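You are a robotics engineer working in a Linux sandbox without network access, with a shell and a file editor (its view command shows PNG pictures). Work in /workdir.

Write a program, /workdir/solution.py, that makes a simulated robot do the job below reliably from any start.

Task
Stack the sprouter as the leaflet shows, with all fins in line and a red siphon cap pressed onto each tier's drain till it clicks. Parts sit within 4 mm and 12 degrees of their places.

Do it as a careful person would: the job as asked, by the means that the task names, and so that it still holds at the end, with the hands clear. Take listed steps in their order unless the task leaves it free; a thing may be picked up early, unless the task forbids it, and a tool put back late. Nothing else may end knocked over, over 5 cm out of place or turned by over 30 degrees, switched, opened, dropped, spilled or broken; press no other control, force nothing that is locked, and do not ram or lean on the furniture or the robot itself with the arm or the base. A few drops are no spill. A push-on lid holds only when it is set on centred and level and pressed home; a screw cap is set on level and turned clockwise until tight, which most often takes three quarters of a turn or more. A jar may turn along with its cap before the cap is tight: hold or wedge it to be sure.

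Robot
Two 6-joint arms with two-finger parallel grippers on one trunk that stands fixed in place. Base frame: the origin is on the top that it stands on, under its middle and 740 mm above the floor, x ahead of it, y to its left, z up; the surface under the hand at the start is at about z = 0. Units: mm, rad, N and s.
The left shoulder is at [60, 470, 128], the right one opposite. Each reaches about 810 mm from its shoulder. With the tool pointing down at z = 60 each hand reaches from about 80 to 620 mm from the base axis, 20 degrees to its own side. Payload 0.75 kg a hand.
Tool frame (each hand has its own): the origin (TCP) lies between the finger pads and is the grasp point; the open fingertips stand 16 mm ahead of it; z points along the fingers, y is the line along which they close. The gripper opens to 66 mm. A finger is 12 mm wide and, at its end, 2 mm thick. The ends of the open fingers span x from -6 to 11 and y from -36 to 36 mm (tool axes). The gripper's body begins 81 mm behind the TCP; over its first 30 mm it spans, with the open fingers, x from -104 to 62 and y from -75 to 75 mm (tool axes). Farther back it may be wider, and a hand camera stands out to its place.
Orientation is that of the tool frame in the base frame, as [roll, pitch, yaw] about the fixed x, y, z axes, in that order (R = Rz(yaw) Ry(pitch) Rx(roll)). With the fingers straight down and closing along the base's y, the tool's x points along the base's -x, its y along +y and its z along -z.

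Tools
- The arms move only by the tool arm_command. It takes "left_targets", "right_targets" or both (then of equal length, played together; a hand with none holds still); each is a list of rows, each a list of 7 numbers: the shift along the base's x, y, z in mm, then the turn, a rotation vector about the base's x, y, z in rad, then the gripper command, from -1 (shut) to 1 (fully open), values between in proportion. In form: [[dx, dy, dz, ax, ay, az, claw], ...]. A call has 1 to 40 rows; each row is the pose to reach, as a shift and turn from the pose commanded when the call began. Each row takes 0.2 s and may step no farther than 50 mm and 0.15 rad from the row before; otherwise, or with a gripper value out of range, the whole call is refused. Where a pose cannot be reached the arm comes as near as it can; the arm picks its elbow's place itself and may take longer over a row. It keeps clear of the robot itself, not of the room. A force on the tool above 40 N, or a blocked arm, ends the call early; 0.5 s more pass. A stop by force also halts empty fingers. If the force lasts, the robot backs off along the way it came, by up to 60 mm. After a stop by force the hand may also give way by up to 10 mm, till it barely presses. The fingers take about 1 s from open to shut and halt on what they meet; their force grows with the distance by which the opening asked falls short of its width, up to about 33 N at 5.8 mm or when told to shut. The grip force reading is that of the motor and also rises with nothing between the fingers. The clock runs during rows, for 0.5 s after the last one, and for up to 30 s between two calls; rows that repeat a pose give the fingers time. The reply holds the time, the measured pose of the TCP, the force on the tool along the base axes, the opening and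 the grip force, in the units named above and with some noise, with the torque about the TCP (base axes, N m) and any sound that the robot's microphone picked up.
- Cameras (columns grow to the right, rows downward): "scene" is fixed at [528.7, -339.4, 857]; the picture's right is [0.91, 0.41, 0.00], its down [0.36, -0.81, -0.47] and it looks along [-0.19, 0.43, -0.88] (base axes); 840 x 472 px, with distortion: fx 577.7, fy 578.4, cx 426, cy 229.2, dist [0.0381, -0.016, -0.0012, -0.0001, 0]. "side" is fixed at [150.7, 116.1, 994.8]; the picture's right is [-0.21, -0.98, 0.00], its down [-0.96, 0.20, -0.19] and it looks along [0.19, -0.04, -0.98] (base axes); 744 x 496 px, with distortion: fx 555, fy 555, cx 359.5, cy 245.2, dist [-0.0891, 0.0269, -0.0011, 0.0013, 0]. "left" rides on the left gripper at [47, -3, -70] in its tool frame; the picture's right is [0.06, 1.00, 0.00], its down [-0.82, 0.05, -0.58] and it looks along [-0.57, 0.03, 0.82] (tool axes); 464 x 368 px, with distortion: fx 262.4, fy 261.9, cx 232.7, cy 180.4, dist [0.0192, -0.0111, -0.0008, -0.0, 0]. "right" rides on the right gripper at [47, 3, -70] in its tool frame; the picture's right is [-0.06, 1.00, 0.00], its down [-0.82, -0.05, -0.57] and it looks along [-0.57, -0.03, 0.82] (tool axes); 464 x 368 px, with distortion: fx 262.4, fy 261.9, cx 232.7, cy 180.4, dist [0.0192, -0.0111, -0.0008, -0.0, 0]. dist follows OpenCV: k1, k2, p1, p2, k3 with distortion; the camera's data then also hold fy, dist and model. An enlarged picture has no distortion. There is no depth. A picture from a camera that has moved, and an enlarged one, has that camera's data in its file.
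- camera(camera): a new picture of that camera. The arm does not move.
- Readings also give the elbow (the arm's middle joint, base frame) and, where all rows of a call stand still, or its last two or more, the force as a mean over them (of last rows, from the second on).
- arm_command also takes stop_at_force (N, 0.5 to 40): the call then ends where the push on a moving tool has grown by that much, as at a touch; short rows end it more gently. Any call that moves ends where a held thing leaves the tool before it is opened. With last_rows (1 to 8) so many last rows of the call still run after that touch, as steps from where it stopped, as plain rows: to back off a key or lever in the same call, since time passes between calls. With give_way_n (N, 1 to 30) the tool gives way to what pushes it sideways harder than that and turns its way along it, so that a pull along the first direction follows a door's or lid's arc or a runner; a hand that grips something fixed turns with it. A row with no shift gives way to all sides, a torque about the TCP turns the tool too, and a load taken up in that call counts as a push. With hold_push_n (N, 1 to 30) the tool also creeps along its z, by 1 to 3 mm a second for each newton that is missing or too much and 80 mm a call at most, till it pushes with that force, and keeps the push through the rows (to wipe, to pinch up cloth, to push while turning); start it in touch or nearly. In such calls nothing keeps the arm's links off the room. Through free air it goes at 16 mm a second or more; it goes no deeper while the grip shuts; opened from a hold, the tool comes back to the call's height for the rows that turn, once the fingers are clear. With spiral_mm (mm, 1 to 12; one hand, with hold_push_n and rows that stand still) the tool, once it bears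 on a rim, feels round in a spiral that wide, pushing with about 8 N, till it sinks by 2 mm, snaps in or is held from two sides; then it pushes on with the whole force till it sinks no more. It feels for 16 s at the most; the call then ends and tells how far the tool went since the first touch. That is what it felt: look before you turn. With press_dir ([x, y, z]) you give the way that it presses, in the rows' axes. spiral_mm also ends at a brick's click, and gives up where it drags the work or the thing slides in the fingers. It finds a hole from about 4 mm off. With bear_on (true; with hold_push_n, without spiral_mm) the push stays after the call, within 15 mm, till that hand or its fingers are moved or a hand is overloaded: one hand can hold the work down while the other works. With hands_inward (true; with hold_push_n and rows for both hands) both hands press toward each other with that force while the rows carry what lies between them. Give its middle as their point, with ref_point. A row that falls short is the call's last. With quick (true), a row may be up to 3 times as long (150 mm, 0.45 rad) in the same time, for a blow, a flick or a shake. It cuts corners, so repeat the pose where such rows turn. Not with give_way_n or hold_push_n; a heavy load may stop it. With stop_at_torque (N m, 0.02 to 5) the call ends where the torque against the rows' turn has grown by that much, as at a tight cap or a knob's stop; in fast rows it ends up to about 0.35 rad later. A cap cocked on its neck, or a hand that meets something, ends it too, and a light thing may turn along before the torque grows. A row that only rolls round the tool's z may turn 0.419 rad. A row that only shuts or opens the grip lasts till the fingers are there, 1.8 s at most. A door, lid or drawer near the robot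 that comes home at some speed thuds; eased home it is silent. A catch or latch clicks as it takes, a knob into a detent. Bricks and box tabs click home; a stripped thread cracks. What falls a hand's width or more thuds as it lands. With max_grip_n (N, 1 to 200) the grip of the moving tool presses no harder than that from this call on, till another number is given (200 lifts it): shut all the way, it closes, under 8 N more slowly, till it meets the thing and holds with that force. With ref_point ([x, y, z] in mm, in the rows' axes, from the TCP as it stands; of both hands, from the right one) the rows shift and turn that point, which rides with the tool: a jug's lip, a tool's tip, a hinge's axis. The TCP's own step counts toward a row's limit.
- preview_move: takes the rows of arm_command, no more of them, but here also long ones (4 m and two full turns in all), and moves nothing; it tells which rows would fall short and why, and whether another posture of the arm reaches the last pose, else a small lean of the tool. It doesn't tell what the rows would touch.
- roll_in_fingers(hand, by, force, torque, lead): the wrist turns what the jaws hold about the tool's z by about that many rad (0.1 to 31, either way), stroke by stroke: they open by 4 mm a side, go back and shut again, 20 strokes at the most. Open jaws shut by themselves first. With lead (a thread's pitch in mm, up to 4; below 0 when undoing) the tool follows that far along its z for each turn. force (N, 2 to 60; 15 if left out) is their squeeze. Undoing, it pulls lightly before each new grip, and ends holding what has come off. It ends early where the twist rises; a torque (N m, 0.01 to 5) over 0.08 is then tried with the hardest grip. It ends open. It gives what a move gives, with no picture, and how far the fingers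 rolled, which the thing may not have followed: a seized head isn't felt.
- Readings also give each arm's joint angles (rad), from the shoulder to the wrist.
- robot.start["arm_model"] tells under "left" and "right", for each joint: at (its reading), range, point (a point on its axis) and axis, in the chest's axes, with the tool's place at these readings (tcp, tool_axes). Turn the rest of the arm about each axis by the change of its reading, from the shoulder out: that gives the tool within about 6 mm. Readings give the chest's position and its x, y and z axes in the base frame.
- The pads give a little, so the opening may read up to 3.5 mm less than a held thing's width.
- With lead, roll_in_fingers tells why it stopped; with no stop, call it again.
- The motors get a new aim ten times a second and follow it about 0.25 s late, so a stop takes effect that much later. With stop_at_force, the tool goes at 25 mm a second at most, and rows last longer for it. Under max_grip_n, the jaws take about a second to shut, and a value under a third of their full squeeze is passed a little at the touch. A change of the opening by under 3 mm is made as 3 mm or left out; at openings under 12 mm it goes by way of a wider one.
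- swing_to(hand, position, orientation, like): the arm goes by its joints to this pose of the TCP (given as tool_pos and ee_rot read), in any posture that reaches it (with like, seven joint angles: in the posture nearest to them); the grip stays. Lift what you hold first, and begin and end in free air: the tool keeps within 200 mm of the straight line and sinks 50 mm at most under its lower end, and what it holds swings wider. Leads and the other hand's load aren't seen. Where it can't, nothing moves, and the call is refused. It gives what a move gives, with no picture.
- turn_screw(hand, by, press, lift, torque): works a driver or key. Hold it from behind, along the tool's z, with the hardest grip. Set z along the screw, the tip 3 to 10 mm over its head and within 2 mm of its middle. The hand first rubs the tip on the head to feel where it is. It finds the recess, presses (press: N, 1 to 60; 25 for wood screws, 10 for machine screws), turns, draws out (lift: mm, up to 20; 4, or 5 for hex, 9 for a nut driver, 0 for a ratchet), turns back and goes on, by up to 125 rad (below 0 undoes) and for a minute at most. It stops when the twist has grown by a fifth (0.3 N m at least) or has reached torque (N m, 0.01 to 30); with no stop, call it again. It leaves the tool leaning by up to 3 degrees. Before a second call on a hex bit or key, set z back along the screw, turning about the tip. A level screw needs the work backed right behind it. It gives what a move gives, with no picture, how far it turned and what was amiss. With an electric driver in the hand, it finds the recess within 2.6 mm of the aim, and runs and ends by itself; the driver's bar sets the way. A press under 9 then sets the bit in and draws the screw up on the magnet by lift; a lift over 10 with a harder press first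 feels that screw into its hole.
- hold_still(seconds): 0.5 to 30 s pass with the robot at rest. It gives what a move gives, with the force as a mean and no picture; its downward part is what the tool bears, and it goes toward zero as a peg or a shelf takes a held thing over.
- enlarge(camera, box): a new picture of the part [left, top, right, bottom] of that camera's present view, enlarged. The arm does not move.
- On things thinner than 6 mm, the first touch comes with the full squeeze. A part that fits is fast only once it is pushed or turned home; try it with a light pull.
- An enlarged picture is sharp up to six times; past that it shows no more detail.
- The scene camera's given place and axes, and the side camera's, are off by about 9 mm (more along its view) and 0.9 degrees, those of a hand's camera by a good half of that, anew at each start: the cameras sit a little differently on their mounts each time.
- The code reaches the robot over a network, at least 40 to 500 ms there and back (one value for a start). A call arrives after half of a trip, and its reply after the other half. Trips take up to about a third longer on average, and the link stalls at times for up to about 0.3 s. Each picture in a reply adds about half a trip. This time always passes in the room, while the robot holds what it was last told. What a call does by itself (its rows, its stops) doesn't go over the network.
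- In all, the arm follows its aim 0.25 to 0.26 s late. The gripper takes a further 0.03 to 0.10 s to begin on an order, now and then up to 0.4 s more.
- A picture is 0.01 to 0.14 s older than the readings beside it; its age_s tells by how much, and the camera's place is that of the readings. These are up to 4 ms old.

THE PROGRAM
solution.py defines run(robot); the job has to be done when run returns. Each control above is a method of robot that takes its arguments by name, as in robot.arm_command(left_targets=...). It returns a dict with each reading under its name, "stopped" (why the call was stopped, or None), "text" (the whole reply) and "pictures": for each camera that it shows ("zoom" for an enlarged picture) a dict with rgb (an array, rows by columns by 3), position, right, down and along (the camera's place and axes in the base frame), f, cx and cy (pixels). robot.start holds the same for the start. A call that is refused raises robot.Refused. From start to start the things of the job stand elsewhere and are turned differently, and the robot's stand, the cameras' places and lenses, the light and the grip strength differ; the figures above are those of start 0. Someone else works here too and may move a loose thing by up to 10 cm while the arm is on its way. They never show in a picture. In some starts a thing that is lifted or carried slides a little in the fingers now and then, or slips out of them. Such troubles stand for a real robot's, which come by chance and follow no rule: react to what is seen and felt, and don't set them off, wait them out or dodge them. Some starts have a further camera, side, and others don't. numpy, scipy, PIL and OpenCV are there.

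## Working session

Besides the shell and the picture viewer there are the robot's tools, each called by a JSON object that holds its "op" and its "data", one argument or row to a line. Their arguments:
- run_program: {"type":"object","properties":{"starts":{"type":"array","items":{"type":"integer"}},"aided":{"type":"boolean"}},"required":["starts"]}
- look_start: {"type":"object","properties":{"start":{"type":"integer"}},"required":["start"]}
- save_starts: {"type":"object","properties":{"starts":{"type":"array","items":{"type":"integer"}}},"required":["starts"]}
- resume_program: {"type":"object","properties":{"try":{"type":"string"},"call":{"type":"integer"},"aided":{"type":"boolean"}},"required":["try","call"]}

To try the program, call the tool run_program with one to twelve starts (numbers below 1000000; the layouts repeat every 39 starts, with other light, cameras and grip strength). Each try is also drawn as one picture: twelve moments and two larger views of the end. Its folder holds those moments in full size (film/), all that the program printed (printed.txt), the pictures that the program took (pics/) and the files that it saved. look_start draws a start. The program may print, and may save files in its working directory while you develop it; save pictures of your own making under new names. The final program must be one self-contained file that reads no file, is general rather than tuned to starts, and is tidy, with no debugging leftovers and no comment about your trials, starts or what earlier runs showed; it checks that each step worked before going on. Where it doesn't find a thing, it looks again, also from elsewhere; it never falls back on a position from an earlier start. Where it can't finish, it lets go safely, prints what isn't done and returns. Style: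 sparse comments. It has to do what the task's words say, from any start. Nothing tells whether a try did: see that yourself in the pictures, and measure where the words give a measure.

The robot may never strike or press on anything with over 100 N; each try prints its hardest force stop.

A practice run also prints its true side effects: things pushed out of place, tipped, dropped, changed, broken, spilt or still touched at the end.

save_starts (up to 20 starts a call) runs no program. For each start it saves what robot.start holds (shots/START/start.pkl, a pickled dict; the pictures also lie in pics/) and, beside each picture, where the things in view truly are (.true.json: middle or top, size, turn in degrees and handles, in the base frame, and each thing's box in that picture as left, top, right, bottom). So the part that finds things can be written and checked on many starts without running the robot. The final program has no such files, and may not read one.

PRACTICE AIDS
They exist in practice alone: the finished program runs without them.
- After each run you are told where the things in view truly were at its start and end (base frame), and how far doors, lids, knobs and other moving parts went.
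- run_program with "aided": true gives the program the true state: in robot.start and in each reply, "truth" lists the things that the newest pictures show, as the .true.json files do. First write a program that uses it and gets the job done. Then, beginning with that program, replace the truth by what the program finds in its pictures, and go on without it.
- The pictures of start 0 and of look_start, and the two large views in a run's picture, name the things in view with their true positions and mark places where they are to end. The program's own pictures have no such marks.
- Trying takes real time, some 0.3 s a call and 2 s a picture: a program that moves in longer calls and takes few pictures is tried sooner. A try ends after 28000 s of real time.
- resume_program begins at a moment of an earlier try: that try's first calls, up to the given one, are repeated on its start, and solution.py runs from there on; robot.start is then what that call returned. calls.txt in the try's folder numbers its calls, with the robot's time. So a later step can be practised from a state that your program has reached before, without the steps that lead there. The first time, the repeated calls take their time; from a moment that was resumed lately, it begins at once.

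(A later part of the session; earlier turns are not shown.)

```bash
cd /workdir; cat src/p1_vision.py
```

```text
# ---------------------------------------------------------------- pictures

def ramp(x, low, high):
    return np.clip((x - low) / (high - low), 0, 1)


def tint(rgb):
    """Log colour ratios and a little brightness: nearly blind to shadows."""
    log = np.log(rgb + 8)
    return np.stack([log[..., 0] - log[..., 1], log[..., 1] - log[..., 2], 0.3 * log.mean(-1)], -1)


def likeness(colour, rgb):
    if colour.startswith("lit "):
        return np.maximum(likeness(colour[4:], rgb), ramp(rgb[..., :2].min(-1), 232, 248))
    t = tint(rgb)
    a, b, light = t[..., 0], t[..., 1], rgb.max(-1)
    if colour == "yellow":
        return ramp(b - 1.3 * a, 0.22, 0.42) * ramp(a, -0.18, -0.06) * ramp(b, 0.3, 0.5)
    if colour == "green":
        return ramp(-a, 0.04, 0.16) * ramp(b + 0.55 * a, 0.0, 0.14)
    if colour == "teal":
        return ramp(-a, 0.1, 0.25) * ramp(-b - 0.55 * a, -0.1, 0.02)
    if colour == "red":
        return ramp(a - b, 0.12, 0.42) * ramp(a, 0.3, 0.55)
    if colour == "white":
        return ramp(-np.abs(a - 0.03), -0.2, -0.12) * ramp(-b, -0.4, -0.26) * ramp(light, 70, 110)
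    return ramp(-light, -125, -85) * ramp(-np.hypot(a, b), -0.65, -0.4)


class View:
    """A picture, its camera's pose and the pixels that the fingers hide."""

    def __init__(self, picture, pose):
        self.pose = pose
        self.rgb = cv2.GaussianBlur(picture["rgb"].astype(np.float32), (0, 0), 0.7)
        self.focal = np.array([picture["f"], picture.get("fy", picture["f"])])
        self.centre = np.array([picture["cx"], picture["cy"]])
        self.dist = picture.get("dist")
        self.open = np.zeros(self.rgb.shape[:2], np.float32)
        self.open[3:-3, 3:-3] = 1

    def project(self, points, pose=None):
        p = (pose or self.pose).local(points)
        depth = np.maximum(p[..., 2], 1.0)
        x, y = np.clip(p[..., 0] / depth, -20, 20), np.clip(p[..., 1] / depth, -20, 20)
        if self.dist is not None:
            k1, k2, p1, p2 = self.dist[:4]
            r2 = np.minimum(x * x + y * y, 1.6)
            gain = 1 + k1 * r2 + k2 * r2 * r2
            x, y = (x * gain + 2 * p1 * x * y + p2 * (r2 + 2 * x * x),
                    y * gain + 2 * p2 * x * y + p1 * (r2 + 2 * y * y))
        return np.stack([x, y], -1) * self.focal + self.centre

    def onto_level(self, pixel, z):
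        """The point at height z that shows at this pixel."""
        aim = np.array(pixel, float)
        for _ in range(3):
            way = self.pose.rot @ np.r_[(aim - self.centre) / self.focal, 1]
            aim += pixel - self.project(self.pose.pos + 500 * way)
        return self.pose.pos + way * (z - self.pose.pos[2]) / min(way[2], -1e-3)

    def scale(self, point):
        """Pixels per mm at this point."""
        return self.focal[0] / max(self.pose.local(point)[2], 1.0)

    def sample(self, pixels, image=None):
        image = self.rgb if image is None else image
        flat = pixels.reshape(-1, 2).astype(np.float32)
        padded = np.resize(flat, (len(flat) // 1024 + 1, 1024, 2))
        values = cv2.remap(image, padded, None, cv2.INTER_LINEAR).reshape(-1, *image.shape[2:])
        return values[:len(flat)].reshape(pixels.shape[:-1] + image.shape[2:])

    def shows(self, pixels):
        return self.sample(pixels, self.open) > 0.99

    def cover(self, points):
        mask = np.zeros(self.open.shape, np.uint8)
        cv2.fillConvexPoly(mask, cv2.convexHull(np.round(self.project(points)).astype(np.int32)), 1)
        return mask

    def hide(self, points, margin=3):
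        self.open[cv2.dilate(self.cover(points), np.ones((2 * margin + 1,) * 2, np.uint8)) > 0] = 0


def given_pose(picture):
    u, _, v = np.linalg.svd(np.c_[picture["right"], picture["down"], picture["along"]])
    return Pose(picture["position"], u @ v)


# ---------------------------------------------------------------- fitting shapes to edges

FIN_TOP = grid((RADIUS - 1, FIN_END - 0.4), (0.3 - FIN_HALF, FIN_HALF - 0.3), [FIN_HIGH])
FIN_SHAPE = np.r_[FIN_TOP, FIN_TOP - (FIN_HIGH - FIN_LOW) * UP]
KNOB_HEAD = np.r_[circle(KNOB_RADIUS, KNOB_TOP - 2.5, 36), circle(KNOB_RADIUS - 2.3, KNOB_TOP, 36)]
CAP_HEAD = np.r_[circle(CAP_RADIUS, CAP_HALF - 3, 36), circle(CAP_RADIUS - 2.7, CAP_HALF, 36)]
CAP_SHAPE = np.r_[circle(CAP_RADIUS - 0.2, -CAP_HALF, 36), CAP_HEAD]


def colour_of(name):
    return "white" if name in ("dish", "lid") else name


def body_shape(name):
    if name == "dish":
        return np.r_[circle(RADIUS, 1.5), circle(RADIUS, HEIGHT[name])]
    return np.r_[circle(FOOT_RADIUS, 0), circle(RADIUS, FOOT), circle(RADIUS, HEIGHT[name])]


def body_shapes(name):
    return [(body_shape(name), colour_of(name))]


def top_shapes(name, fin=True):
    """A part's upper edges, which may be washed out. Its sides are left out: they mirror what is around them."""
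    colour = "lit " + colour_of(name)
    rim = circle(RADIUS, HEIGHT[name])
    if name == "lid":
        return [(np.r_[rim, circle(RADIUS, FOOT)], colour), (KNOB_HEAD, "green")]
    return [(rim, colour), (circle(MOUTH_RADIUS, HEIGHT[name]), "mouth")] + fin * [(FIN_TOP, colour)]


def cap_shapes(pose):
    """A standing cap's side mirrors the table, so only its upper end is matched."""
    if abs(pose.axis[2]) < 0.7:
        return [(CAP_SHAPE, "red")]
    return [(CAP_HEAD if pose.axis[2] > 0 else circle(CAP_RADIUS - 0.2, -CAP_HALF, 36), "red")]


def silhouette(view, shape, pose, count):
    """Evenly spaced points of a convex shape's outline, their pixels and outward normals."""
    flat = view.project(pose.apply(shape))
    order = cv2.convexHull(flat.astype(np.float32), returnPoints=False)[:, 0]
    after = np.roll(order, -1)
    sides = flat[after] - flat[order]
    run = np.r_[0, np.cumsum(norm(sides))]
    at = (np.arange(count) + 0.5) * run[-1] / count
    k = np.clip(np.searchsorted(run, at) - 1, 0, len(order) - 1)
    share = ((at - run[k]) / (run[k + 1] - run[k] + 1e-9))[:, None]
    points = shape[order[k]] * (1 - share) + shape[after[k]] * share
    return points, view.project(pose.apply(points)), unit(sides[k][:, ::-1] * [1, -1])


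def outline(view, shapes, pose, count):
    """The visible outline of a thing: (points, pixels, normals, colour) for each piece."""
    hulls = [cv2.convexHull(view.project(pose.apply(shape)).astype(np.float32)) for shape, _ in shapes]
    pieces = []
    for i, (shape, colour) in enumerate(shapes):
        points, pixels, normals = silhouette(view, shape, pose, count)
        keep = view.shows(pixels)
        if colour == "mouth":
            normals = -normals
        for k, (hull, (_, other)) in enumerate(zip(hulls, shapes)):
            if k != i and other == colour:
                keep &= [cv2.pointPolygonTest(hull, (float(u), float(v)), True) < -2 for u, v in pixels]
        pieces.append((points[keep], pixels[keep], normals[keep], colour))
    return pieces


def find_edges(view, pixels, normals, colour, reach):
    """Where along each normal the colour ends, and whether there is such an edge."""
    steps = np.arange(-round(reach) - 3, round(reach) + 3.1, 0.5)
    along = pixels[:, None] + steps[None, :, None] * normals[:, None]
    rgb = view.sample(along)
    t = tint(rgb)
    if colour == "mouth":
        like = ramp(t[..., 2], t[..., 2].min(1)[:, None], t[..., 2].max(1)[:, None] + 1e-6)
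    else:
        like = likeness(colour, rgb)
    contrast = norm(t[:, 8:-4] - t[:, 4:-8])
    inside, outside = np.maximum(like[:, 1:-11], like[:, 3:-9]), like[:, 10:-2]
    score = np.minimum(contrast, 0.25 + 0.25 * contrast) * (0.15 + inside) * (1.2 - 0.8 * outside)
    score *= view.shows(along[:, 6:-6])
    best = score.argmax(1)
    rows = np.arange(len(best))
    step = rgb[rows, best + 10] - rgb[rows, best + 2]
    slope = np.maximum(((rgb[:, 2:] - rgb[:, :-2]) * step[:, None]).sum(2), 0) ** 2
    slope *= np.abs(np.arange(slope.shape[1]) - (best + 5)[:, None]) <= 3
    shift = (slope * steps[1:-1]).sum(1) / (slope.sum(1) + 1e-9)
    found = (score[rows, best] > 0.025) & (best > 0) & (best < score.shape[1] - 1)
    return pixels + shift[:, None] * normals, found


class Edges:
    """Edge pixels that were matched to points on a thing's outline."""

    def __init__(self, view, shapes, pose, reach, count=120):
        rows, self.sought, self.full = [np.zeros((0, 7))], 0, count
        for points, pixels, normals, colour in outline(view, shapes, pose, count):
            if len(points):
                edge, found = find_edges(view, pixels, normals, colour, reach)
                rows.append(np.c_[points, edge, normals][found])
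                self.sought += len(points)
        self.view, self.rows = view, np.vstack(rows)

    def misfit(self, pose, camera=None):
        pixels = self.view.project(pose.apply(self.rows[:, :3]), camera)
        return ((pixels - self.rows[:, 3:5]) * self.rows[:, 5:]).sum(1)

    def agreement(self, pose, camera=None, within=1.0):
        """The share of the visible outline that lies on an edge."""
        if self.sought < 0.15 * self.full:
            return 0.0
        return (np.abs(self.misfit(pose, camera)) < within).sum() / self.sought


def solve(misfit, spread, softness, start=None):
    """Robust least squares in pixels, each unknown held to zero by its spread."""
    spread = np.maximum(spread, 1e-6)
    x = np.zeros(len(spread)) if start is None else start / spread
    for _ in range(6):
        r = misfit(x * spread)
        jac = np.array([(misfit((x + 1e-3 * e) * spread) - r) * 1e3 for e in np.eye(len(x))]).T
        weighted = jac.T / (1 + (r / softness) ** 2) / max(softness, 0.6) ** 2
        step = np.linalg.solve(weighted @ jac + np.eye(len(x)), -weighted @ r - x)
        x += step
        if np.abs(step).max() < 2e-3:
            break
    return x * spread


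def fit_pose(view, shapes, guess, spread, reach):
    """Refines a pose on edges up to reach mm away; spread says how far it may shift and turn."""
    scale, x = view.scale(guess.pos), np.zeros(6)
    reach = max(4.0, reach * scale)
    for pixels in (reach, reach, max(reach / 2, 3), max(reach / 4, 2), max(reach / 8, 2), max(reach / 12, 2)):
        edges = Edges(view, shapes, guess.nudged(x), pixels)
        if len(edges.rows) < 12:
            return guess, 0.0
        x = solve(lambda y: edges.misfit(guess.nudged(y)), spread, 0.2 * pixels, x)
    return guess.nudged(x), edges.agreement(guess.nudged(x), within=max(1.0, 0.3 * scale))


def fit_rim(view, shapes, guess, spread):
    """A rim's two edges are easily mistaken for each other, so its fit begins at several places."""
    return max((fit_pose(view, shapes, guess.shifted(shift), spread, 3) for shift in [0, *circle(2.2, 0, 5)]),
               key=lambda found: found[1])


# ---------------------------------------------------------------- finding things

def edge_match(view, pixels, outward, colour):
    """How clearly a colour ends at each pixel, going outward, and whether that place shows."""
    inner, outer = view.sample(pixels - outward), view.sample(pixels + outward)
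    contrast = ramp(norm(tint(inner) - tint(outer)), 0.03, 0.16)
    return (contrast * likeness(colour, inner) * (1 - 0.5 * likeness(colour, outer)),
            view.shows(pixels - outward) & view.shows(pixels + outward))


def body_scores(view, name, centres):
    """How well a part's body would match the picture at each of these places."""
    colour, top = colour_of(name), HEIGHT[name]
    low = FOOT if name == "lid" else 3.0
    spokes = circle(1, 0, 32)
    facing = (view.pose.pos - centres) @ spokes.T > RADIUS
    rim = centres[:, None] + RADIUS * spokes + np.where(facing, low, top)[..., None] * UP
    pixels = view.project(rim)
    outward = unit(view.project(rim + spokes) - pixels)
    span = np.maximum(3.5 * view.focal[0] / norm(rim - view.pose.pos), 2.0)[..., None] * outward
    match, seen = edge_match(view, pixels, span, colour)
    score = (match * seen).sum(1) / np.maximum(seen.sum(1), 20)
    if colour == "yellow":
        # Washed-out green passes for yellow, but never all over.
        wall = view.sample(view.project(centres[:, None] + circle(WALL_RADIUS - 4, top - 16, 16)))
        score *= 1 - ramp(likeness("green", wall).mean(1), 0.1, 0.3)
    if colour == "white":
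        middle = view.project(centres[:, None] + np.r_[circle(5, 26, 4), [[0, 0, 30]]])
        knob = likeness("green", view.sample(middle)).max(1)
        plate = likeness("white", view.sample(view.project(centres[:, None] + circle(50, top, 8)))).mean(1)
        score *= (0.3 + 0.7 * (knob if name == "lid" else 1 - knob)) * (0.4 + 0.6 * plate)
    return score


def find_body(view, name, middle, half_size, z=0.0):
    """The best place for a part within a box, refined on its edges, and how well it fits."""
    centres = grid(*(np.arange(m - h, m + h + 1, 3.0) for m, h in zip(middle[:2], half_size)), [z])
    probes = view.project(centres[:, None] + circle(WALL_RADIUS - 1, HEIGHT[name], 6))
    centres = centres[(likeness(colour_of(name), view.sample(probes)) > 0.3).sum(1) >= 2]
    if not len(centres):
        return None, 0.0
    scores = np.concatenate([body_scores(view, name, c) for c in np.array_split(centres, len(centres) // 4000 + 1)])
    if scores.max() < 0.3:
        return None, 0.0
    guess = upright(centres[scores.argmax()])
    pose, agreement = fit_pose(view, body_shapes(name), guess, [5, 5, 3, 0.01, 0.01, 0], 5)
    return pose, min(agreement, 1.6 * scores.max())


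def find_rim(view, name, pose, reach):
    """The pose shifted by up to reach mm and tilted so that its rim matches best, and how well."""
    shifts = grid(*[np.arange(-reach, reach + 0.1)] * 2, [0])
    rings = [view.project(pose.apply(circle(WALL_RADIUS + out, HEIGHT[name])) + shifts[:, None])
             for out in (-3.2, 0, 3.2)]
    inner, top, outer = (view.sample(ring) for ring in rings)
    steps = [ramp(norm(tint(top) - tint(side)), 0.01, 0.1) for side in (outer, inner)]
    match = likeness("lit " + colour_of(name), top) * (steps[0] + (name != "lid") * steps[1])
    pose = pose.shifted(shifts[(match * view.shows(rings[0]) * view.shows(rings[2])).sum(1).argmax()])
    return fit_rim(view, top_shapes(name, False), pose, [3, 3, 4, 0.06, 0.06, 0])


def find_fin(view, name, pose):
    """The pose turned about its axis so that the fin matches best, and how well."""
    span = max(1.5, 1.5 * view.scale(pose.pos))
    body = cv2.dilate(view.cover(pose.apply(body_shape(name))), np.ones((5, 5), np.uint8)).astype(np.float32)
    scores = []
    for yaw in np.arange(0, 360, 1.5) * DEG:
        _, pixels, normals = silhouette(view, FIN_SHAPE, pose @ upright([0, 0, 0], yaw), 40)
        match, seen = edge_match(view, pixels, span * normals, "lit " + colour_of(name))
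        seen &= view.sample(pixels, body) < 0.01
        scores.append((match * seen).sum() / max(seen.sum(), 12))
    return pose @ upright([0, 0, 0], np.argmax(scores) * 1.5 * DEG), max(scores)


def find_vents(view, pose):
    """The lid's pose turned so that its ring of eight vents matches."""
    inner, ring, outer = (np.log(view.sample(view.project(pose.apply(circle(VENT_RING + out, HEIGHT["lid"], 360))))
                                 .sum(-1) + 20) for out in (-8, 0, 8))
    wave = np.fft.rfft(np.maximum(np.minimum(inner, outer) - ring, 0))[8]
    return pose @ upright([0, 0, 0], -np.angle(wave) / 8)


def find_bore(view, near):
    """The middle of the drain's dark bore on the level of near, or None."""
    places = near + grid(*[np.arange(-6, 6.01, 0.2)] * 2, [0])
    light = np.log(view.rgb.sum(-1) + 20)
    ring, disc = (view.project(places[:, None] + circle(radius, 0, 12)) for radius in (2.9, 1.5))
    score = np.sort(view.sample(ring, light), 1)[:, 2] - np.sort(view.sample(disc, light), 1)[:, -2]
    score *= view.shows(disc).all(1)
    if score.max() < 0.2:
        return None
    weights = np.maximum(score - 0.7 * score.max(), 0) * (norm(places - places[score.argmax()]) < 2)
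    return np.average(places, 0, weights)


def find_leaflet(views):
    """The pose of the standing leaflet that suits all views best, and how well it does."""
    width, length = LEAFLET_HALF, LEAFLET_TOP / math.cos(LEAFLET_LEAN)
    across, along = np.linspace(25 - width, width - 25, 8), np.linspace(25, length - 25, 6)
    border = np.r_[grid([0], across, [0, length]), grid([0], [-width, width], along)] @ rot_y(LEAFLET_LEAN).T
    inward = np.r_[grid([0], 0 * across, [1, -1]), grid([0], [1, -1], 0 * along)] @ rot_y(LEAFLET_LEAN).T
    images = [np.dstack([tint(view.rgb), likeness("white", view.rgb)]).astype(np.float32) for view in views]

    def score(places, yaw, span):
        match, seen = 0, 0
        for view, image in zip(views, images):
            pixels = [view.project(places[:, None] + (border + s * inward) @ rot_z(yaw).T) for s in (span, -span)]
            inner, outer = (view.sample(p, image) for p in pixels)
            shown = view.shows(pixels[0]) & view.shows(pixels[1])
            contrast = ramp(norm((inner - outer)[..., :3]), 0.03, 0.16)
            match = match + shown * contrast * inner[..., 3] * (1 - 0.7 * outer[..., 3])
            seen = seen + shown
        return (match / (seen + 0.5)).mean(1)

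    pose, fit = upright(WORK_MIDDLE + [260, 0, 0]), 0.0
    for pitch, reach, turns in ((8, (130, 280), np.arange(-15, 16, 3)), (2, (12, 20), np.arange(-3, 3.1, 0.75))):
        places = pose.pos + grid(*(np.arange(-r, r + 1, pitch * k) for r, k in zip(reach, (1, 1.5))), [0])
        yaws = pose.yaw + turns * DEG
        scores = np.array([score(places, yaw, 2 + 0.7 * pitch) for yaw in yaws])
        turned, placed = np.unravel_index(scores.argmax(), scores.shape)
        pose, fit = upright(places[placed], yaws[turned]), scores.max()
    return pose, fit


def red_spots(view, z=CAP_RADIUS):
    """Places at this height where a red blob of a cap's size shows, the reddest first."""
    mask = ((likeness("red", view.rgb) > 0.5) & (view.open > 0)).astype(np.uint8)
    mask = cv2.morphologyEx(mask, cv2.MORPH_CLOSE, np.ones((3, 3), np.uint8))
    spots = []
    for contour in cv2.findContours(mask, cv2.RETR_EXTERNAL, cv2.CHAIN_APPROX_SIMPLE)[0]:
        moments = cv2.moments(cv2.convexHull(contour))
        if moments["m00"] < 12:
            continue
        pixel = np.array([moments["m10"], moments["m01"]]) / moments["m00"]
        spot = view.onto_level(pixel, z)
        slant = view.pose.local(spot)[2] / norm(spot - view.pose.pos)
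        area = moments["m00"] * slant / view.scale(spot) ** 2
        t = tint(view.sample(pixel + grid((-1, 0, 1), (-1, 0, 1)) * math.sqrt(moments["m00"]) / 4))
        redness = np.percentile(t[:, 0] - t[:, 1], 75)
        if 130 < area < 720 and redness > 0.4:
            spots.append((redness, spot))
    return [spot for _, spot in sorted(spots, key=lambda s: -s[0])]


def lying_cap(pos, heading):
    """A cap on its side with its closed end toward heading; its x points down."""
    return Pose(pos, rot_z(heading) @ rot_y(math.pi / 2))


def fit_cap(view, spot):
    """Tries a cap standing and lying in all directions at a red spot; the best pose and its fit."""
    floor, scale = spot[2] - CAP_RADIUS, view.scale(spot)
    standing = Pose([*view.onto_level(view.project(spot), floor + 18)[:2], floor + CAP_HALF])
    best = (math.inf, None, 0.0)
    for guess in [standing] + [lying_cap(spot, heading * 30 * DEG) for heading in range(12)]:
        raised = 2.0 if floor and guess is standing else 0.0
        pose, agreement = fit_pose(view, cap_shapes(guess), guess.shifted(raised * UP), [4, 4, raised, 0, 0, 0.4], 4)
        edges = Edges(view, cap_shapes(pose), pose, max(3.0, 2 * scale))
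        misses = np.minimum(np.abs(edges.misfit(pose)) / scale, 1.0)
        cost = (misses.sum() + edges.sought - len(misses)) / max(edges.sought, 1)
        if agreement > 0 and cost < best[0]:
            best = (cost, pose, agreement)
    _, pose, agreement = best
    if pose and pose.axis[2] > 0.7:
        middle, rim = (np.median(view.sample(view.project(pose.apply(circle(r, CAP_HALF))))[:, 0]) for r in (2.5, 6.8))
        note("      end", middle / rim)  #D
        if middle < 0.75 * rim:
            pose = Pose(pose.pos, rot_x(math.pi))
    return pose, agreement


def fit_fingers(pictures, mount):
    """Edges of the open fingers, which stand still while the background changes."""
    view = View(dict(pictures[0], rgb=np.percentile([p["rgb"] for p in pictures], 75, axis=0)), mount)
    shapes = [(finger_shape(side, FULL_GAP, 80), "dark") for side in (-1, 1)]
    points, _, normals = (np.vstack(c) for c in zip(*(silhouette(view, s, Pose(), 900) for s, _ in shapes)))
    tips = points[:, 2] > TIP - 22
    shifts = grid(range(-8, 9, 2), range(-8, 9, 2), range(-18, 19, 3)) @ mount.rot.T
    pixels = view.project(points[tips] - shifts[:, None])
    light = np.log(view.rgb.mean(-1) + 8)
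    step = view.sample(pixels + 4 * normals[tips], light) - view.sample(pixels - 4 * normals[tips], light)
    view.pose = mount.shifted(shifts[step.sum(1).argmax()])
    for reach in (6, 4, 2):
        edges = Edges(view, shapes, Pose(), reach, 900)
        edges.rows = edges.rows[edges.rows[:, 2] > TIP - 22]
        view.pose = view.pose.nudged(solve(lambda x: edges.misfit(Pose(), view.pose.nudged(x)),
                                           [5] * 3 + [0.002] * 3, 0.2 * reach))
    return edges
```

```bash
cd /workdir; cat src/p2_arm.py
```

```text
# ---------------------------------------------------------------- keeping clear

# Spheres (x, y, z, radius) round the gripper's rail, cameras and motor.
GRIPPER_BODY = np.array([(0, y, -98, 27) for y in (-52, -26, 0, 26, 52)]
                        + [(50, 0, -74, 16), (40, 0, -98, 18), (-45, 0, -108, 22), (0, 0, -135, 42), (0, 0, -185, 42)]
                        + [(x, y, z, 16) for x, z in ((-80, -101), (-92, -118)) for y in (-13, 13)], float)


@functools.lru_cache(maxsize=None)
def gripper_spheres(gap):
    rows = []
    for side, back in itertools.product((-1, 1), (0, 4, 8, 12, 17, 22, 28, 35, 43, 52, 62, 74)):
        a, b, c, d = finger_section(side, gap, back)
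        for t in np.linspace(0, 1, 4 + back // 8):
            rows += [(*(a + t * (c - a)), 0), (*(b + t * (d - b)), 0)]
    return np.r_[rows, GRIPPER_BODY]


def drain_of(name):
    return DRAIN_OFFSET * ray(DRAIN_ANGLE[name])


def thing_distance(name, points):
    """Rough distance to a thing from points given in its frame."""
    x, y, z = points.T
    r = np.hypot(x, y)
    if name not in PARTS:
        return np.maximum(r - CAP_RADIUS, np.abs(z) - CAP_HALF)
    if name == "lid":
        return np.minimum(np.maximum(r - RADIUS, z - HEIGHT[name]), np.maximum(r - KNOB_RADIUS, z - KNOB_TOP))
    pieces = [np.maximum(np.abs(r - WALL_RADIUS) - 1.5, z - HEIGHT[name]), np.maximum(r - RADIUS, z - TIER_FLOOR),
              np.maximum(np.maximum(np.abs(x - 75) - 11, np.abs(y) - FIN_HALF), z - FIN_HIGH)]
    if name in TIERS:
        pieces.append(np.maximum(norm(points[:, :2] - drain_of(name)[:2]) - 5, z - DRAIN_TOP))
    return np.min(pieces, 0)


def load_spheres(name):
    if name not in PARTS:
        return np.array([[0, 0, z, 11.0] for z in (-4, 4)])
    centres = np.r_[circle(56, 8, 24), circle(28, 8, 8), [[0, 0, 8]]]
    if name != "lid":
        centres = np.r_[centres, circle(56, 30, 24), [[78, 0, 22], [78, 0, 33]]]
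    return np.c_[centres, np.full(len(centres), 8.0)]


class Room:
    """Where the parts, caps and leaflet are, and the patch of table that they show to be free."""

    def __init__(self):
        self.things, self.leaflet = {}, None
        self.fence_in()

    def changed(self, name, pose=None):
        """A copy with one thing put elsewhere or taken away."""
        room = copy.copy(self)
        room.things = {key: p for key, p in {**self.things, name: pose}.items() if p is not None}
        return room

    def fence_in(self):
        middles = [WORK_MIDDLE] + [self.things[name].pos for name in PARTS if name in self.things]
        rims = np.vstack([middle + circle(RADIUS + 12, 0, 16) for middle in middles])
        self.fence = ConvexHull(rims[:, :2]).equations
        self.back = self.leaflet.pos[0] + 50 if self.leaflet else rims[:, 0].max() - 12

    def outside(self, points):
        """How far points lie beyond the parts' patch of table."""
        return (points[..., :2] @ self.fence[:, :2].T + self.fence[:, 2]).max(-1)

    def distance(self, points, names=None):
        nearest = norm(points[:, :2]) - 45
        for base in SHOULDER.values():
            nearest = np.minimum(nearest, np.maximum(norm(points[:, :2] - base[:2]) - 105, points[:, 2] - 170))
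        if self.leaflet:
            x, y, z = self.leaflet.local(points).T
            face = z * math.sin(LEAFLET_LEAN) - x * math.cos(LEAFLET_LEAN)
            nearest = np.minimum(nearest, np.max([face, np.abs(y) - LEAFLET_HALF, z - LEAFLET_TOP], 0) - 7)
        for name, pose in self.things.items():
            if names is None or name in names:
                nearest = np.minimum(nearest, thing_distance(name, pose.local(points)))
        return nearest

    def floor_under(self, point):
        return max((pose.pos[2] + (HEIGHT[name] if name == "lid" else TIER_FLOOR) for name, pose in self.things.items()
                    if name in PARTS and norm((pose.pos - point)[:2]) < RADIUS), default=0.0)

    def in_sight(self, point, eye):
        return self.distance(np.linspace(point, eye, 120), PARTS).min() > -9

    def free_spots(self, radius, pitch):
        """Places on the table with this much room round them."""
        spots = grid(np.arange(100, 640, pitch), np.arange(-300, 560, pitch), [0])
        spots = spots[self.outside(spots) < -0.6 * radius]
        return spots[np.minimum(self.distance(spots + 3 * UP), self.distance(spots + 25 * UP)) > radius]


# ---------------------------------------------------------------- one arm

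JOINT_LOW = np.array([-1.9, -1.7, 0.6, -2.9, 0.35, -2.95])
JOINT_HIGH = np.array([1.9, 1.13, 2.95, 2.9, 2.12, 2.95])
STIFFNESS = np.array([60, 300, 270, 15, 45, 10]) * 1e3  # N mm / rad


def friction(q):
    """How far each joint trails its aim; the shoulder's friction grows with its load."""
    stretch = UPPER_ARM * math.sin(q[1] + ELBOW_SET) + FOREARM * math.sin(q[1] + q[2])
    return np.array([0.23, 0.08 + stretch / 900, 0.37, 0.08, 0.04, 0.18]) * DEG


def unsteadiness(q):
    """A stretched arm is unsteady, which matters most up on the stack."""
    return max(1.15 - q[2], 0)


def between(a, b, share):
    return Pose(a.pos + share * (b.pos - a.pos), turn(share * turn_vector(b.rot @ a.rot.T)) @ a.rot)


def steps_for(a, b, length, angle):
    return max(1, math.ceil(max(norm(b.pos - a.pos) / length, norm(turn_vector(b.rot @ a.rot.T)) / angle)))


def line(a, b, length, angle):
    count = steps_for(a, b, length, angle)
    return [between(a, b, (k + 1) / count) for k in range(count)]


class Arm:
    """Poses and joints here are true ones: the motors' readings plus calibrated offsets."""

    def __init__(self, robot, hand, room):
        self.robot, self.hand, self.room = robot, hand, room
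        self.offsets, self.stick = np.zeros(6), np.zeros(6)
        self.opening, self.load, self.heard = FULL_GAP, None, ""
        self.reluctance, self.parked, self.shunned = 0.0, False, []
        self.take(robot.start)
        self.aim = self.read
        self.mount = self.given_mount = self.read.inverse() @ given_pose(robot.start["pictures"][hand])

    def take(self, reply):
        self.reply, self.gap = reply, reply[self.hand + "_finger_gap"]
        self.heard += str(reply.get("heard", ""))
        self.read = Pose(reply[self.hand + "_tool_pos"],
                         Rotation.from_euler("xyz", reply[self.hand + "_ee_rot"]).as_matrix())

    @property
    def joints(self):
        return inverse(self.hand, self.read) + self.offsets

    @property
    def pose(self):
        return forward(self.hand, self.joints)

    def reach(self, pose, slack=0.0):
        """Joints for a pose, or None if it is near a limit or a singular posture."""
        q = inverse(self.hand, pose)
        return q if np.all((q - self.offsets > JOINT_LOW - slack) & (q - self.offsets < JOINT_HIGH + slack)) else None

    def hold(self, name, held):
        spheres = load_spheres(name)
        self.load = np.c_[held.apply(spheres[:, :3]), spheres[:, 3]]

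    def body(self, q, gap):
        """Centres and radii of spheres round the gripper, its load and the forearm."""
        tool, elbow, wrist = links(self.hand, q)
        spheres = gripper_spheres(round(gap))
        if self.load is not None:
            spheres = np.r_[spheres, self.load]
        forearm = np.linspace(wrist, 0.6 * elbow + 0.4 * wrist, 4)
        return np.r_[tool.apply(spheres[:, :3]), forearm], np.r_[spheres[:, 3], [42] * 4]

    def clearance(self, q, gap, room=None):
        """Least distance to things, with more to spare far from the fingers, and least height over the table."""
        centres, radii = self.body(q, gap)
        spare = np.minimum(0.06 * norm(centres - centres[0]), 7)
        return ((room or self.room).distance(centres) - radii - spare).min(), (centres[:, 2] - radii).min()

    def overhang(self, q, gap):
        """How far the hand stands out toward whatever may lie or rise beyond the parts."""
        centres, radii = self.body(q, gap)
        low = centres[:, 2] - radii
        behind = centres[:, 0] + radii - self.room.back - 0.25 * centres[:, 2]
        beside = np.minimum(self.room.outside(centres) + 0.5 * radii, 62 - low)
        return max(np.max(behind[(low > 30) & (low < 290)], initial=0.0), np.max(2 * beside[radii > 12], initial=0.0))

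    def stance(self, pose, gap, room):
        """How awkward it is to open the fingers at a pose and rise from it; None if it can't be done."""
        q = self.reach(pose)
        if q is None or self.reach(pose.shifted(45 * UP)) is None:
            return None
        things, table = self.clearance(q, gap, room)
        if things < 1.5 or table < 1.4:
            return None
        cramped = np.maximum(0.25 - np.minimum(q - JOINT_LOW, JOINT_HIGH - q), 0).sum()
        failed = sum(norm(q - other) < 0.35 for other in self.shunned)
        shaky = unsteadiness(q) * (20 if pose.pos[2] > 50 else 2)
        return 0.3 * max(6 - things, 0) + 3 * cramped + shaky + 0.2 * self.overhang(q, gap) + 2 * failed

    def send(self, aims):
        """Plays poses of the motors' own frame; returns why the call ended early, if it did."""
        claw = 2 * self.opening / FULL_GAP - 1
        poses = [pose for a, b in zip([self.aim, *aims], aims) for pose in line(a, b, 45, 0.135)]
        rows = [[float(v) for v in (*(p.pos - self.aim.pos), *turn_vector(p.rot @ self.aim.rot.T), claw)] for p in poses]
        try:
            self.take(self.robot.arm_command(**{self.hand + "_targets": rows}))
        except self.robot.Refused as refusal:
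            raise Trouble(f"a move was refused: {refusal}") from refusal
        cut = self.reply["stopped"] or next((key for key in self.reply if "out of reach" in key), None)
        self.aim = self.read if cut else aims[-1]
        if cut:
            self.stick = np.zeros(6)
        return cut

    def follow(self, path, stride=35.0, free=True):
        """Runs through joint waypoints, leading each joint by its friction."""
        q, aims = self.joints, []
        for goal in path:
            stick = (np.abs(goal - q) > 0.06 * DEG) * np.sign(goal - q) * friction(goal)
            count = math.ceil(max(np.abs(goal - q) @ [600, 600, 450, 200, 200, 0] / 3 / stride, 1))
            while True:
                poses = [forward(self.hand, p - self.offsets + stick) for p in np.linspace(q, goal, count + 1)]
                if all(steps_for(a, b, stride, stride / 320) == 1 for a, b in zip(poses, poses[1:])):
                    break
                count += 1 + count // 8
            aims += poses[1:]
            q = goal
        aims += aims[-1:] * (3 if norm(q - self.joints) > 1.5 * DEG else 1)
        for first in range(0, len(aims), 18):
            cut = self.send(aims[first:first + 18])
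            if cut:
                raise Trouble(f"the {self.hand} arm stopped: {cut}")
        self.stick = stick
        if free:
            self.rebase()

    def rebase(self):
        """Takes the present command for the one that holds the arm where it is."""
        self.aim = forward(self.hand, self.joints - self.offsets + self.stick)

    def straight(self, start, *goals, slack=0.0):
        """Joint waypoints along straight lines through poses, or None."""
        path = [inverse(self.hand, start)]
        path += [self.reach(pose, slack) for a, b in zip((start, *goals), goals) for pose in line(a, b, 25, 0.1)]
        if any(q is None for q in path) or np.abs(np.diff(path, axis=0)).max() > 0.5 + 3 * slack:
            return None
        return path[1:]

    def slide(self, *goals, stride=25.0, free=True):
        path = self.straight(self.pose, *goals, slack=0.07)
        if path is None:
            raise Trouble(f"the {self.hand} arm cannot go straight there")
        self.follow(path, stride, free)

    def settle(self, goal, within=0.7):
        """Goes straight to a pose and works off what friction and weight leave."""
        for attempt in range(7):
            self.slide(goal)
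            if steps_for(self.pose, goal, within, 0.5 * DEG) == 1:
                return
            if norm(self.pose.pos - goal.pos) > (8 if attempt else 12) + 20 * unsteadiness(self.joints):
                raise Trouble(f"something is in the way of the {self.hand} hand")

    def lever(self, point=(0, 0, 0)):
        """How far a point of the tool sinks for each joint's turn."""
        q, top = self.joints, self.pose.apply(point)[2]
        return np.array([top - forward(self.hand, q + 1e-4 * e).apply(point)[2] for e in np.eye(6)]) / 1e-4

    def lower(self, goal):
        """Feels its way down to a pose; returns how far above it the tool came to rest."""
        height = level = self.pose.pos[2] - goal.pos[2]
        depth, resting, softness = 0.0, self.aim, max(self.lever() ** 2 @ (1 / STIFFNESS), 1.0)
        while height > 0.3 and depth < min(3 + height, 9) * softness:
            depth += min(height + 1.5, 3.5)
            self.slide(goal.shifted((level - depth) * UP), free=False)
            height = self.pose.pos[2] - goal.pos[2]
            if level - height > min(0.45 * depth, 3):
                self.rebase()
                level, depth, resting = height, 0.0, self.aim
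        if depth:
            self.send([resting] * 2)
        return height

    def press(self, point, limit):
        """Pushes a point of the tool straight down until something snaps, the hold slides or the limit is met."""
        base, lever, top = inverse(self.hand, self.aim), self.lever(point), self.pose.apply(point)[2]
        for force in np.arange(6, limit + 1, 4):
            if "snap" in self.heard or top - self.pose.apply(point)[2] > 6:
                break
            if self.send([forward(self.hand, base + force * lever / STIFFNESS)] * 3):
                return
            note("      press", force, top - self.pose.apply(point)[2], self.reply[self.hand + "_force"], self.heard)  #D
        self.send([forward(self.hand, base)] * 2)

    @property
    def span(self):
        return max(self.gap, self.opening)

    def is_clear(self, path, margin, room=None):
        for a, b in zip(path, path[1:]):
            for q in np.linspace(a, b, 2 + int(np.abs(b - a) @ [30, 30, 22, 10, 10, 7]))[1:]:
                things, table = self.clearance(q, self.span, room)
                if things < margin or table < 30:
                    return False
        return True

    def travel(self, goal):
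        """Goes to a joint posture, by way of a higher one if need be."""
        start, random = self.joints, np.random.default_rng(0)
        margin = min(12, *(self.clearance(q, self.span)[0] - 2 for q in (start, goal)))
        limit = max(self.overhang(q, self.span) for q in (start, goal)) + 3
        for attempt in range(200):
            via = (start + goal) / 2
            if attempt:
                via += random.normal(0, [0.2, 0.2, 0.2, 0.3, 0.3, 0.3]) - [0, min(0.03 * attempt, 0.5), 0, 0, 0, 0]
                via = np.clip(via, JOINT_LOW, JOINT_HIGH)
            way = np.r_[np.linspace(start, via, 9), np.linspace(via, goal, 9)]
            if all(self.overhang(q, self.span) < limit + attempt / 10 for q in way):
                if self.is_clear([start, via, goal], margin):
                    self.parked = False
                    return self.follow([via, goal])
        raise Trouble(f"the {self.hand} arm finds no clear way")

    def headroom(self, pose):
        """The pose raised until even the open hand is well clear, as far as the arm reaches."""
        raised = pose
        for rise in range(15, 170, 15):
            path = self.straight(raised, pose.shifted(rise * UP), slack=0.035)
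            if path is None:
                break
            raised = pose.shifted(rise * UP)
            if rise >= 75 and self.clearance(path[-1], FULL_GAP)[0] > 16:
                break
        return raised

    def approach(self, pose, rise):
        self.travel(inverse(self.hand, self.headroom(pose)))
        self.settle(pose.shifted(rise * UP), 1.5)

    def withdraw(self):
        self.slide(self.headroom(self.pose))

    def park(self):
        if not self.parked:
            self.opening = FULL_GAP
            self.travel(inverse(self.hand, Pose(SHOULDER[self.hand] + [190, 0, 130], tool_down(0))))
            self.parked = True

    def grip(self, gap):
        """Works the fingers with no lead on the joints, so that friction holds them still."""
        self.opening, q = gap, inverse(self.hand, self.aim) - self.stick
        self.stick = np.zeros(6)
        self.send([forward(self.hand, q)] * 3)

    def view_of(self, picture):
        q = inverse(self.hand, given_pose(picture) @ self.given_mount.inverse())
        tool = forward(self.hand, q + self.offsets)
        view = View(picture, tool @ self.mount)
        view.tool = tool
        for side in (-1, 1):
            for shape in (finger_shape(side, self.gap, 80),
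                          grid((-20, 26), side * (self.gap / 2 + np.array([14, 60])), (-60, -43))):
                view.hide(tool.apply(shape), round(view.focal[0] / 130))
        return view

    def look(self):
        return self.view_of(self.robot.camera(camera=self.hand)["pictures"][self.hand])

    def zoom(self, view, point, half):
        """An enlarged view of what lies within half mm of a point in the present view."""
        size = np.array(view.open.shape[::-1])
        span = np.clip(half * view.scale(point) / size[1], 1 / 12, 0.5) * size
        middle = np.clip(view.project(point), span, size - span)
        box = [int(v) for v in np.r_[middle - span, middle + span]]
        return self.view_of(self.robot.enlarge(camera=self.hand, box=box)["pictures"]["zoom"])

    def vantage(self, point, yaw, lean, distance):
        """The tool pose from which the camera sees a point clear of the fingers."""
        rot = tool_down(yaw, lean)
        return Pose(point - rot @ (self.mount.pos + distance * np.array([-0.36, 0, 0.933])), rot)

    def view_from_above(self, point, distance, unlike=(), leans=(-12, 0, 12, 24, 36)):
        """Takes the camera over a point, by preference from another side than the given postures."""
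        options, now = [], self.joints
        for yaw, lean, nearer in itertools.product(range(0, 360, 20), leans, (1, 0.85, 0.7)):
            q = self.reach(self.vantage(point, yaw * DEG, lean * DEG, distance * nearer))
            if q is not None:
                repeats = sum(max(1.5 - norm(q - other), 0) for other in unlike)
                options.append((0.3 * norm(q - now) + max(lean, 0) / 15 + 8 * (1 - nearer) + 3 * repeats, q))
        options = [(cost + 0.2 * self.overhang(q, FULL_GAP), q) for cost, q in sorted(options, key=lambda o: o[0])
                   if min(self.clearance(q, FULL_GAP)) > 25]
        if not options:
            raise Trouble(f"the {self.hand} arm cannot look there")
        self.opening = FULL_GAP
        self.travel(min(options, key=lambda o: o[0])[1])
        return self.look()
```

```bash
cd /workdir; cat src/p4_plan.py; cat t4.py; cat rv.py; cat sm.py
```

```text
# ---------------------------------------------------------------- choosing holds and ways

Grasp = collections.namedtuple("Grasp", "tool gap width cost")
Move = collections.namedtuple("Move", "cost arm start grasp goal")
YAWS = np.arange(0, 360, 15) * DEG


def pinch(point, rot, depth=0.0):
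    """The tool pose that has a point between the fingers, this far behind their tips."""
    return Pose(point, rot) @ Pose([-TIP_MIDDLE, 0, depth - TIP])


def part_grasps(name):
    grasps = []
    for yaw, lean in itertools.product(YAWS, np.array([0, 15, -15, 28, -28, 40, -40]) * DEG):
        if name == "lid":
            grasps.append(Grasp(pinch(20 * UP, tool_down(yaw, lean), 4), 40, 24, 3 * lean ** 2))
        else:
            grasps += [Grasp(pinch(WALL_RADIUS * ray(yaw) + 26 * UP, tool_down(yaw + side, lean), 10), 20, 3,
                             5 * lean ** 2) for side in (-90 * DEG, 90 * DEG)]
    return grasps


def side_grasp(slant, flip, tip, cost=0.0, roll=0.0, gap=32):
    """A hold across a cap; slant is the tool's angle from the closed end toward the cap's top side."""
    z, y = np.array([math.sin(slant), 0, -math.cos(slant)]), np.array([0.0, flip, 0.0])
    return Grasp(upright([0, 0, 0], roll) @ pinch(tip, np.c_[np.cross(y, z), y, z]), gap, 18, cost)


FLIPS = (1, -1)
FITTING_GRASPS = [side_grasp(a * DEG, flip, [0.1 * a, 0, -3], a / 10) for a in (0, 12, 24, 34) for flip in FLIPS]
PUSHING_GRASPS = [side_grasp(a * DEG, flip, [0, 0, CAP_HALF + 0.08 * a], a / 10, gap=0)
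                  for a in (0, 12, 24, 34) for flip in FLIPS]
RAISING_GRASPS = [side_grasp(45 * DEG, flip, [3, 0, -3]) for flip in FLIPS]
TOPPLING_GRASPS = [side_grasp(135 * DEG, flip, [3, 0, 3]) for flip in FLIPS]
FETCHING_GRASPS = (
    [side_grasp((90 + a) * DEG, flip, [3.5 if a or roll else 5, 0, 0], abs(a) / 20 + abs(roll) / 10 + (32 - gap) / 5,
                roll * DEG, gap)
     for a in (0, 20, -20, 35, -35) for roll, gap in ((0, 32), (0, 25), (14, 25), (-14, 25)) for flip in FLIPS]
    + [Grasp(Pose(rot=rot_y(-math.pi / 2)) @ pinch(-3.5 * UP, tool_down(flip * math.pi / 2, a * DEG)), 33, 25,
             3 + abs(a) / 20) for a in (0, 20, -20, 35, -35) for flip in FLIPS])


def spun(pose, angles=YAWS):
    return [pose @ upright([0, 0, 0], angle) for angle in angles]


def nest_height(name):
    return sum(HEIGHT[below] - FOOT for below in PARTS[:PARTS.index(name)])


def on_table(pose):
    return pose.pos[2] < 20


def headway(name):
    """How high a part is carried over the stack: enough for it to slide to the fingertips."""
    return 36.0 if name == "lid" else 50.0


def carry_poses(name, start, goal):
    """Poses of a part from over its place to over its goal, high only near the stack."""
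    first, last = (max(min(pose.pos[2], nest_height(name)) + headway(name), 70) for pose in (start, goal))
    length = norm((goal.pos - start.pos)[:2]) + 1e-6
    climb = [max(1 - 215 / length, 0), max(1 - 170 / length, 0)] if last > first else [min(170 / length, 1), 1]
    stops = [(0, first), (climb[0], first), (climb[1], last), (1, last)]
    poses = [between(start, goal, share) for share, _ in stops]
    return [pose.shifted((z - pose.pos[2]) * UP) for pose, (_, z) in zip(poses, stops)]


def carry_path(name, start, goal, tool):
    """Tool poses for a carry. Over the stack it ends off-centre, so that the camera sees past the tier."""
    path = [pose @ tool for pose in carry_poses(name, start, goal)]
    if name in TIERS and not on_table(goal):
        path.append(path[-1].shifted(-0.4 * (goal.rot @ tool.pos) * [1, 1, 0]))
    return path


def picks(arms, starts, grasps, room):
    found = []
    for arm, start, grasp in itertools.product(arms, starts, grasps):
        cost = arm.stance(start @ grasp.tool, grasp.gap, room)
        if cost is not None:
            found.append(Move(cost + grasp.cost + arm.reluctance, arm, start, grasp, None))
    return sorted(found, key=lambda move: move.cost)


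def moves(name, options, goals, room):
    """The picks that can be put down at one of the (pose, cost) goals, easiest first."""
    found = []
    for goal, extra in goals:
        after, costs = room.changed(name, goal), {}
        for move in options:
            key = (move.arm.hand, id(move.grasp))
            if key not in costs:
                costs[key] = move.arm.stance(goal @ move.grasp.tool, move.grasp.gap, after)
            if costs[key] is not None:
                way = inverse(move.arm.hand, goal @ move.grasp.tool) - inverse(move.arm.hand, move.start @ move.grasp.tool)
                found.append(move._replace(cost=move.cost + costs[key] + extra + 0.2 * norm(way), goal=goal))
    return sorted(found, key=lambda move: move.cost)


def can_carry(name, move, room):
    arm, tool = move.arm, move.grasp.tool
    poses = carry_path(name, move.start, move.goal, tool)
    if arm.straight(move.start @ tool, *poses, move.goal @ tool, slack=0.02) is None:
        return False
    arm.hold(name, tool.inverse())
    clear = arm.is_clear(arm.straight(poses[0], *poses, slack=0.07), 4, room.changed(name))
    arm.load = None
    return clear


def table_moves(name, options, room, near):
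    """Moves of a part to free places on the table, one for each place."""
    rest = room.changed(name)
    places = [(upright(spot, yaw), norm((spot - near)[:2]) / 100) for spot in rest.free_spots(RADIUS + 8, 30)
              for yaw in YAWS[::2] if rest.distance(upright(spot, yaw).apply([[FIN_END, 0, 25]]))[0] > 15]
    served = set()
    for move in moves(name, options[:60:4], places, room):
        if move.goal not in served and can_carry(name, move, room):
            served.add(move.goal)
            yield move


def plan_part(arms, name, goals, room, detour=True):
    """A move of a part onto one of its goals or, failing that, to a better place on the table."""
    options = picks(arms, [room.things[name]], part_grasps(name), room)
    direct = moves(name, options, [(goal, 0) for goal in goals], room)
    best = next((move for move in direct[:60] if can_carry(name, move, room)), None)
    if detour and (best is None or best.cost > 7):
        for move in itertools.islice(table_moves(name, options, room, goals[0].pos), 12):
            then = plan_part(arms, name, goals, room.changed(name, move.goal), False)
            if then and (best is None or move.cost + then.cost < best.cost):
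                return move
    return best


def plan_set_aside(arms, name, room):
    options = picks(arms, [room.things[name]], part_grasps(name), room)
    return next(table_moves(name, options, room, room.things[name].pos), None)


def plan_fitting(arms, name, seat, room):
    options = picks(arms, spun(room.things[name], YAWS[::2]), FITTING_GRASPS, room)
    return next(iter(moves(name, options, [(goal, 0) for goal in spun(seat)], room)), None)


def plan_cap(arms, name, seat, room):
    """The next move of a cap: onto its seat if it stands, upright if it lies, else to where it can be raised."""
    pose = room.things[name]
    spots = room.changed(name).free_spots(26, 25)
    fitter = min(arms, key=lambda arm: norm(SHOULDER[arm.hand] - seat.pos))
    roomy = np.maximum(45 - room.changed(name).distance(spots + 9 * UP), 0) / 15
    far = np.maximum(norm((spots - SHOULDER[fitter.hand])[:, :2]) - 520, 0) / 30
    shaded = np.maximum(RADIUS + 0.9 * seat.pos[2] - norm((spots - seat.pos)[:, :2]), 0) / 35
    stands = [(upright(spot + CAP_HALF * UP, yaw), cost + shade)
              for spot, cost, shade in zip(spots, roomy + far, shaded) if cost < 3.5 for yaw in YAWS[::2]]
    if pose.tilt < 0.4:
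        fitting = plan_fitting(arms, name, seat, room)
        if fitting:
            return fitting
        options = picks(arms, spun(pose, YAWS[::2]), FITTING_GRASPS, room)
        return next(iter(moves(name, options[:3], stands, room)), None)
    if pose.tilt > math.pi - 0.4:
        options, raising = picks(arms, spun(pose), TOPPLING_GRASPS, room), None
    else:
        raising = next(iter(moves(name, picks(arms, [pose], RAISING_GRASPS, room), stands, room)), None)
        if raising and raising.cost < 6:
            return raising
        options = picks(arms, [pose], FETCHING_GRASPS, room)
    beds = [(lying_cap(spot + CAP_RADIUS * UP, yaw), cost) for spot, cost in zip(spots, roomy) for yaw in YAWS[::2]]
    best, least = raising, raising.cost - 3 if raising else math.inf
    for move in moves(name, options[:5], beds, room):
        if move.cost + 0.5 > least:
            break
        for then in picks(arms, [move.goal], RAISING_GRASPS, room.changed(name, move.goal)):
            if move.cost + then.cost < least:
                best, least = move, move.cost + then.cost
    return best
from lib import *
class Rb: pass
def load_cal(run,h):
    L=[x for x in pickle.load(open(glob.glob(f'runs/{run}*')[0]+'/log.pkl','rb')) if x[0]!='mark']
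    rb=Rb();rb.start=L[0][2];A=Arm(rb,h,Room());P=[];Rd=[]
    for t,kw,r in L[1:]:
        if t=='arm_command':A.take(r)
        if t=='camera' and kw['camera']==h and len(P)<9:P.append(r['pictures'][h]);Rd.append(A.read)
    return L,A,P,Rd
if __name__=='__main__':
  for h in sys.argv[2:]:
    L,A,P,Rd=load_cal(sys.argv[1],h);T=true_parts(L[0][2]['truth'])
    t=time.time();seen,parts=adjust(A,P,Rd)
    m=A.given_mount.inverse()@A.mount
    print(h,len(seen),A.offsets/DEG,m.pos,turn_vector(m.rot)/DEG,' '.join(n+str((p.pos-T[n].pos)[:2].round(1)) for n,p in parts.items()),round(time.time()-t))
    ims=[]
    for p in P:
        v=A.view_of(p);S=sightings(v);print({n:(np.round(q.pos-T[n].pos).tolist(),round(f,2)) for n,(q,f) in S.items()})
        ims.append(draw(v,[(body_shapes(n),q) for n,q in parts.items()]))
    save('v/a.png',mont(ims,3,464,368))
# replay helpers: calibrated views from a run's log
from lib import *
class Rb: pass
def log(run): return [x for x in pickle.load(open(sorted(glob.glob(f'runs/{run}*'))[0]+'/log.pkl','rb'))]
class Run:
    def __init__(s,run):
        A=log(run);s.name=run;s.L=[x for x in A if x[0]!='mark'];rb=Rb();rb.start=s.L[0][2];s.arms={h:Arm(rb,h,Room()) for h in SHOULDER};s.cal=set()
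        for t,kw,r in A:
            if t=='mark' and kw['tag']=='spy':
                a=s.arms[kw['hand']];a.offsets=kw['offsets'];a.mount=Pose(*kw['mount']);a.given_mount=Pose(*kw['given']);s.cal.add(kw['hand'])
        s.notes=open(sorted(glob.glob(f'runs/{run}*'))[0]+'/notes.txt').read().split('\n')
    def view(s,n):
        while not s.L[n][2].get('pictures'):n-=1
        t,kw,r=s.L[n];a=s.arms[kw['camera']]
        k=n
        while kw['camera']+'_finger_gap' not in s.L[k][2]:k-=1
        a.take(s.L[k][2]);v=a.view_of(next(iter(r['pictures'].values())));v.hand=kw['camera'];return v
    def truth(s,n,word):
        for k in [*range(n,0,-1),*range(n,len(s.L))]:
            T=[t for t in s.L[k][2].get('truth') or [] if word in t['name']]
            if T:return T
    def find(s,word):
        import re
        for l in s.notes:
            if word in l: yield int(l[1:l.index(']')]),[float(x) for x in re.findall(r'-?\d+\.?\d*',l[l.index(word)+len(word):])]
# one summary per run: retries, largest force, true end state
from rv import *
import re,os
for run in sorted(sum((glob.glob(f'runs/{a}*') for a in sys.argv[1:]),[]),key=lambda r:(r[:8],int(r.split('start')[1]))):
    if not os.path.exists(run+'/log.pkl'): continue
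    L=[x for x in pickle.load(open(run+'/log.pkl','rb')) if x[0]!='mark'];N=open(run+'/notes.txt').read().split('\n')
    P={}
    for t,kw,r in L:
        if r.get('truth'): P.update(true_parts(r['truth']))
    s=''
    if 'dish' in P:
        s=' '.join(f"{n[0]}({norm((P[n].pos-P['dish'].pos)[:2]):.1f},z{P[n].pos[2]-nest_height(n):.0f},{wrap(P[n].yaw-P['dish'].yaw,math.pi/4 if n=='lid' else 2*math.pi)/DEG:.0f}°)" for n in PARTS[1:] if n in P)
    F=max((norm(np.array(r[h+'_force'])),n) for n,(t,kw,r) in enumerate(L) for h in SHOULDER if h+'_force' in r)
    snaps=[re.search(r'press (\d+)',l)[1] for l in N if 'press' in l and 'snap' in l and re.search(r'press (\d+)',l)]
    print(run[5:],s,f'F{F[0]:.0f}@{F[1]}','snap',','.join(snaps),'picks',sum('gripped' in l for l in N))
    for l in N:
        m=re.search(r'lowered (\w+)( \d+)? (-?[\d.]+) ',l)
        if re.search('Trying|Stopped|moved|no rim|found|no click|pushing|no spot|bore None',l) or (m and abs(float(m[3]))>5): print('     ',l[:130])
```

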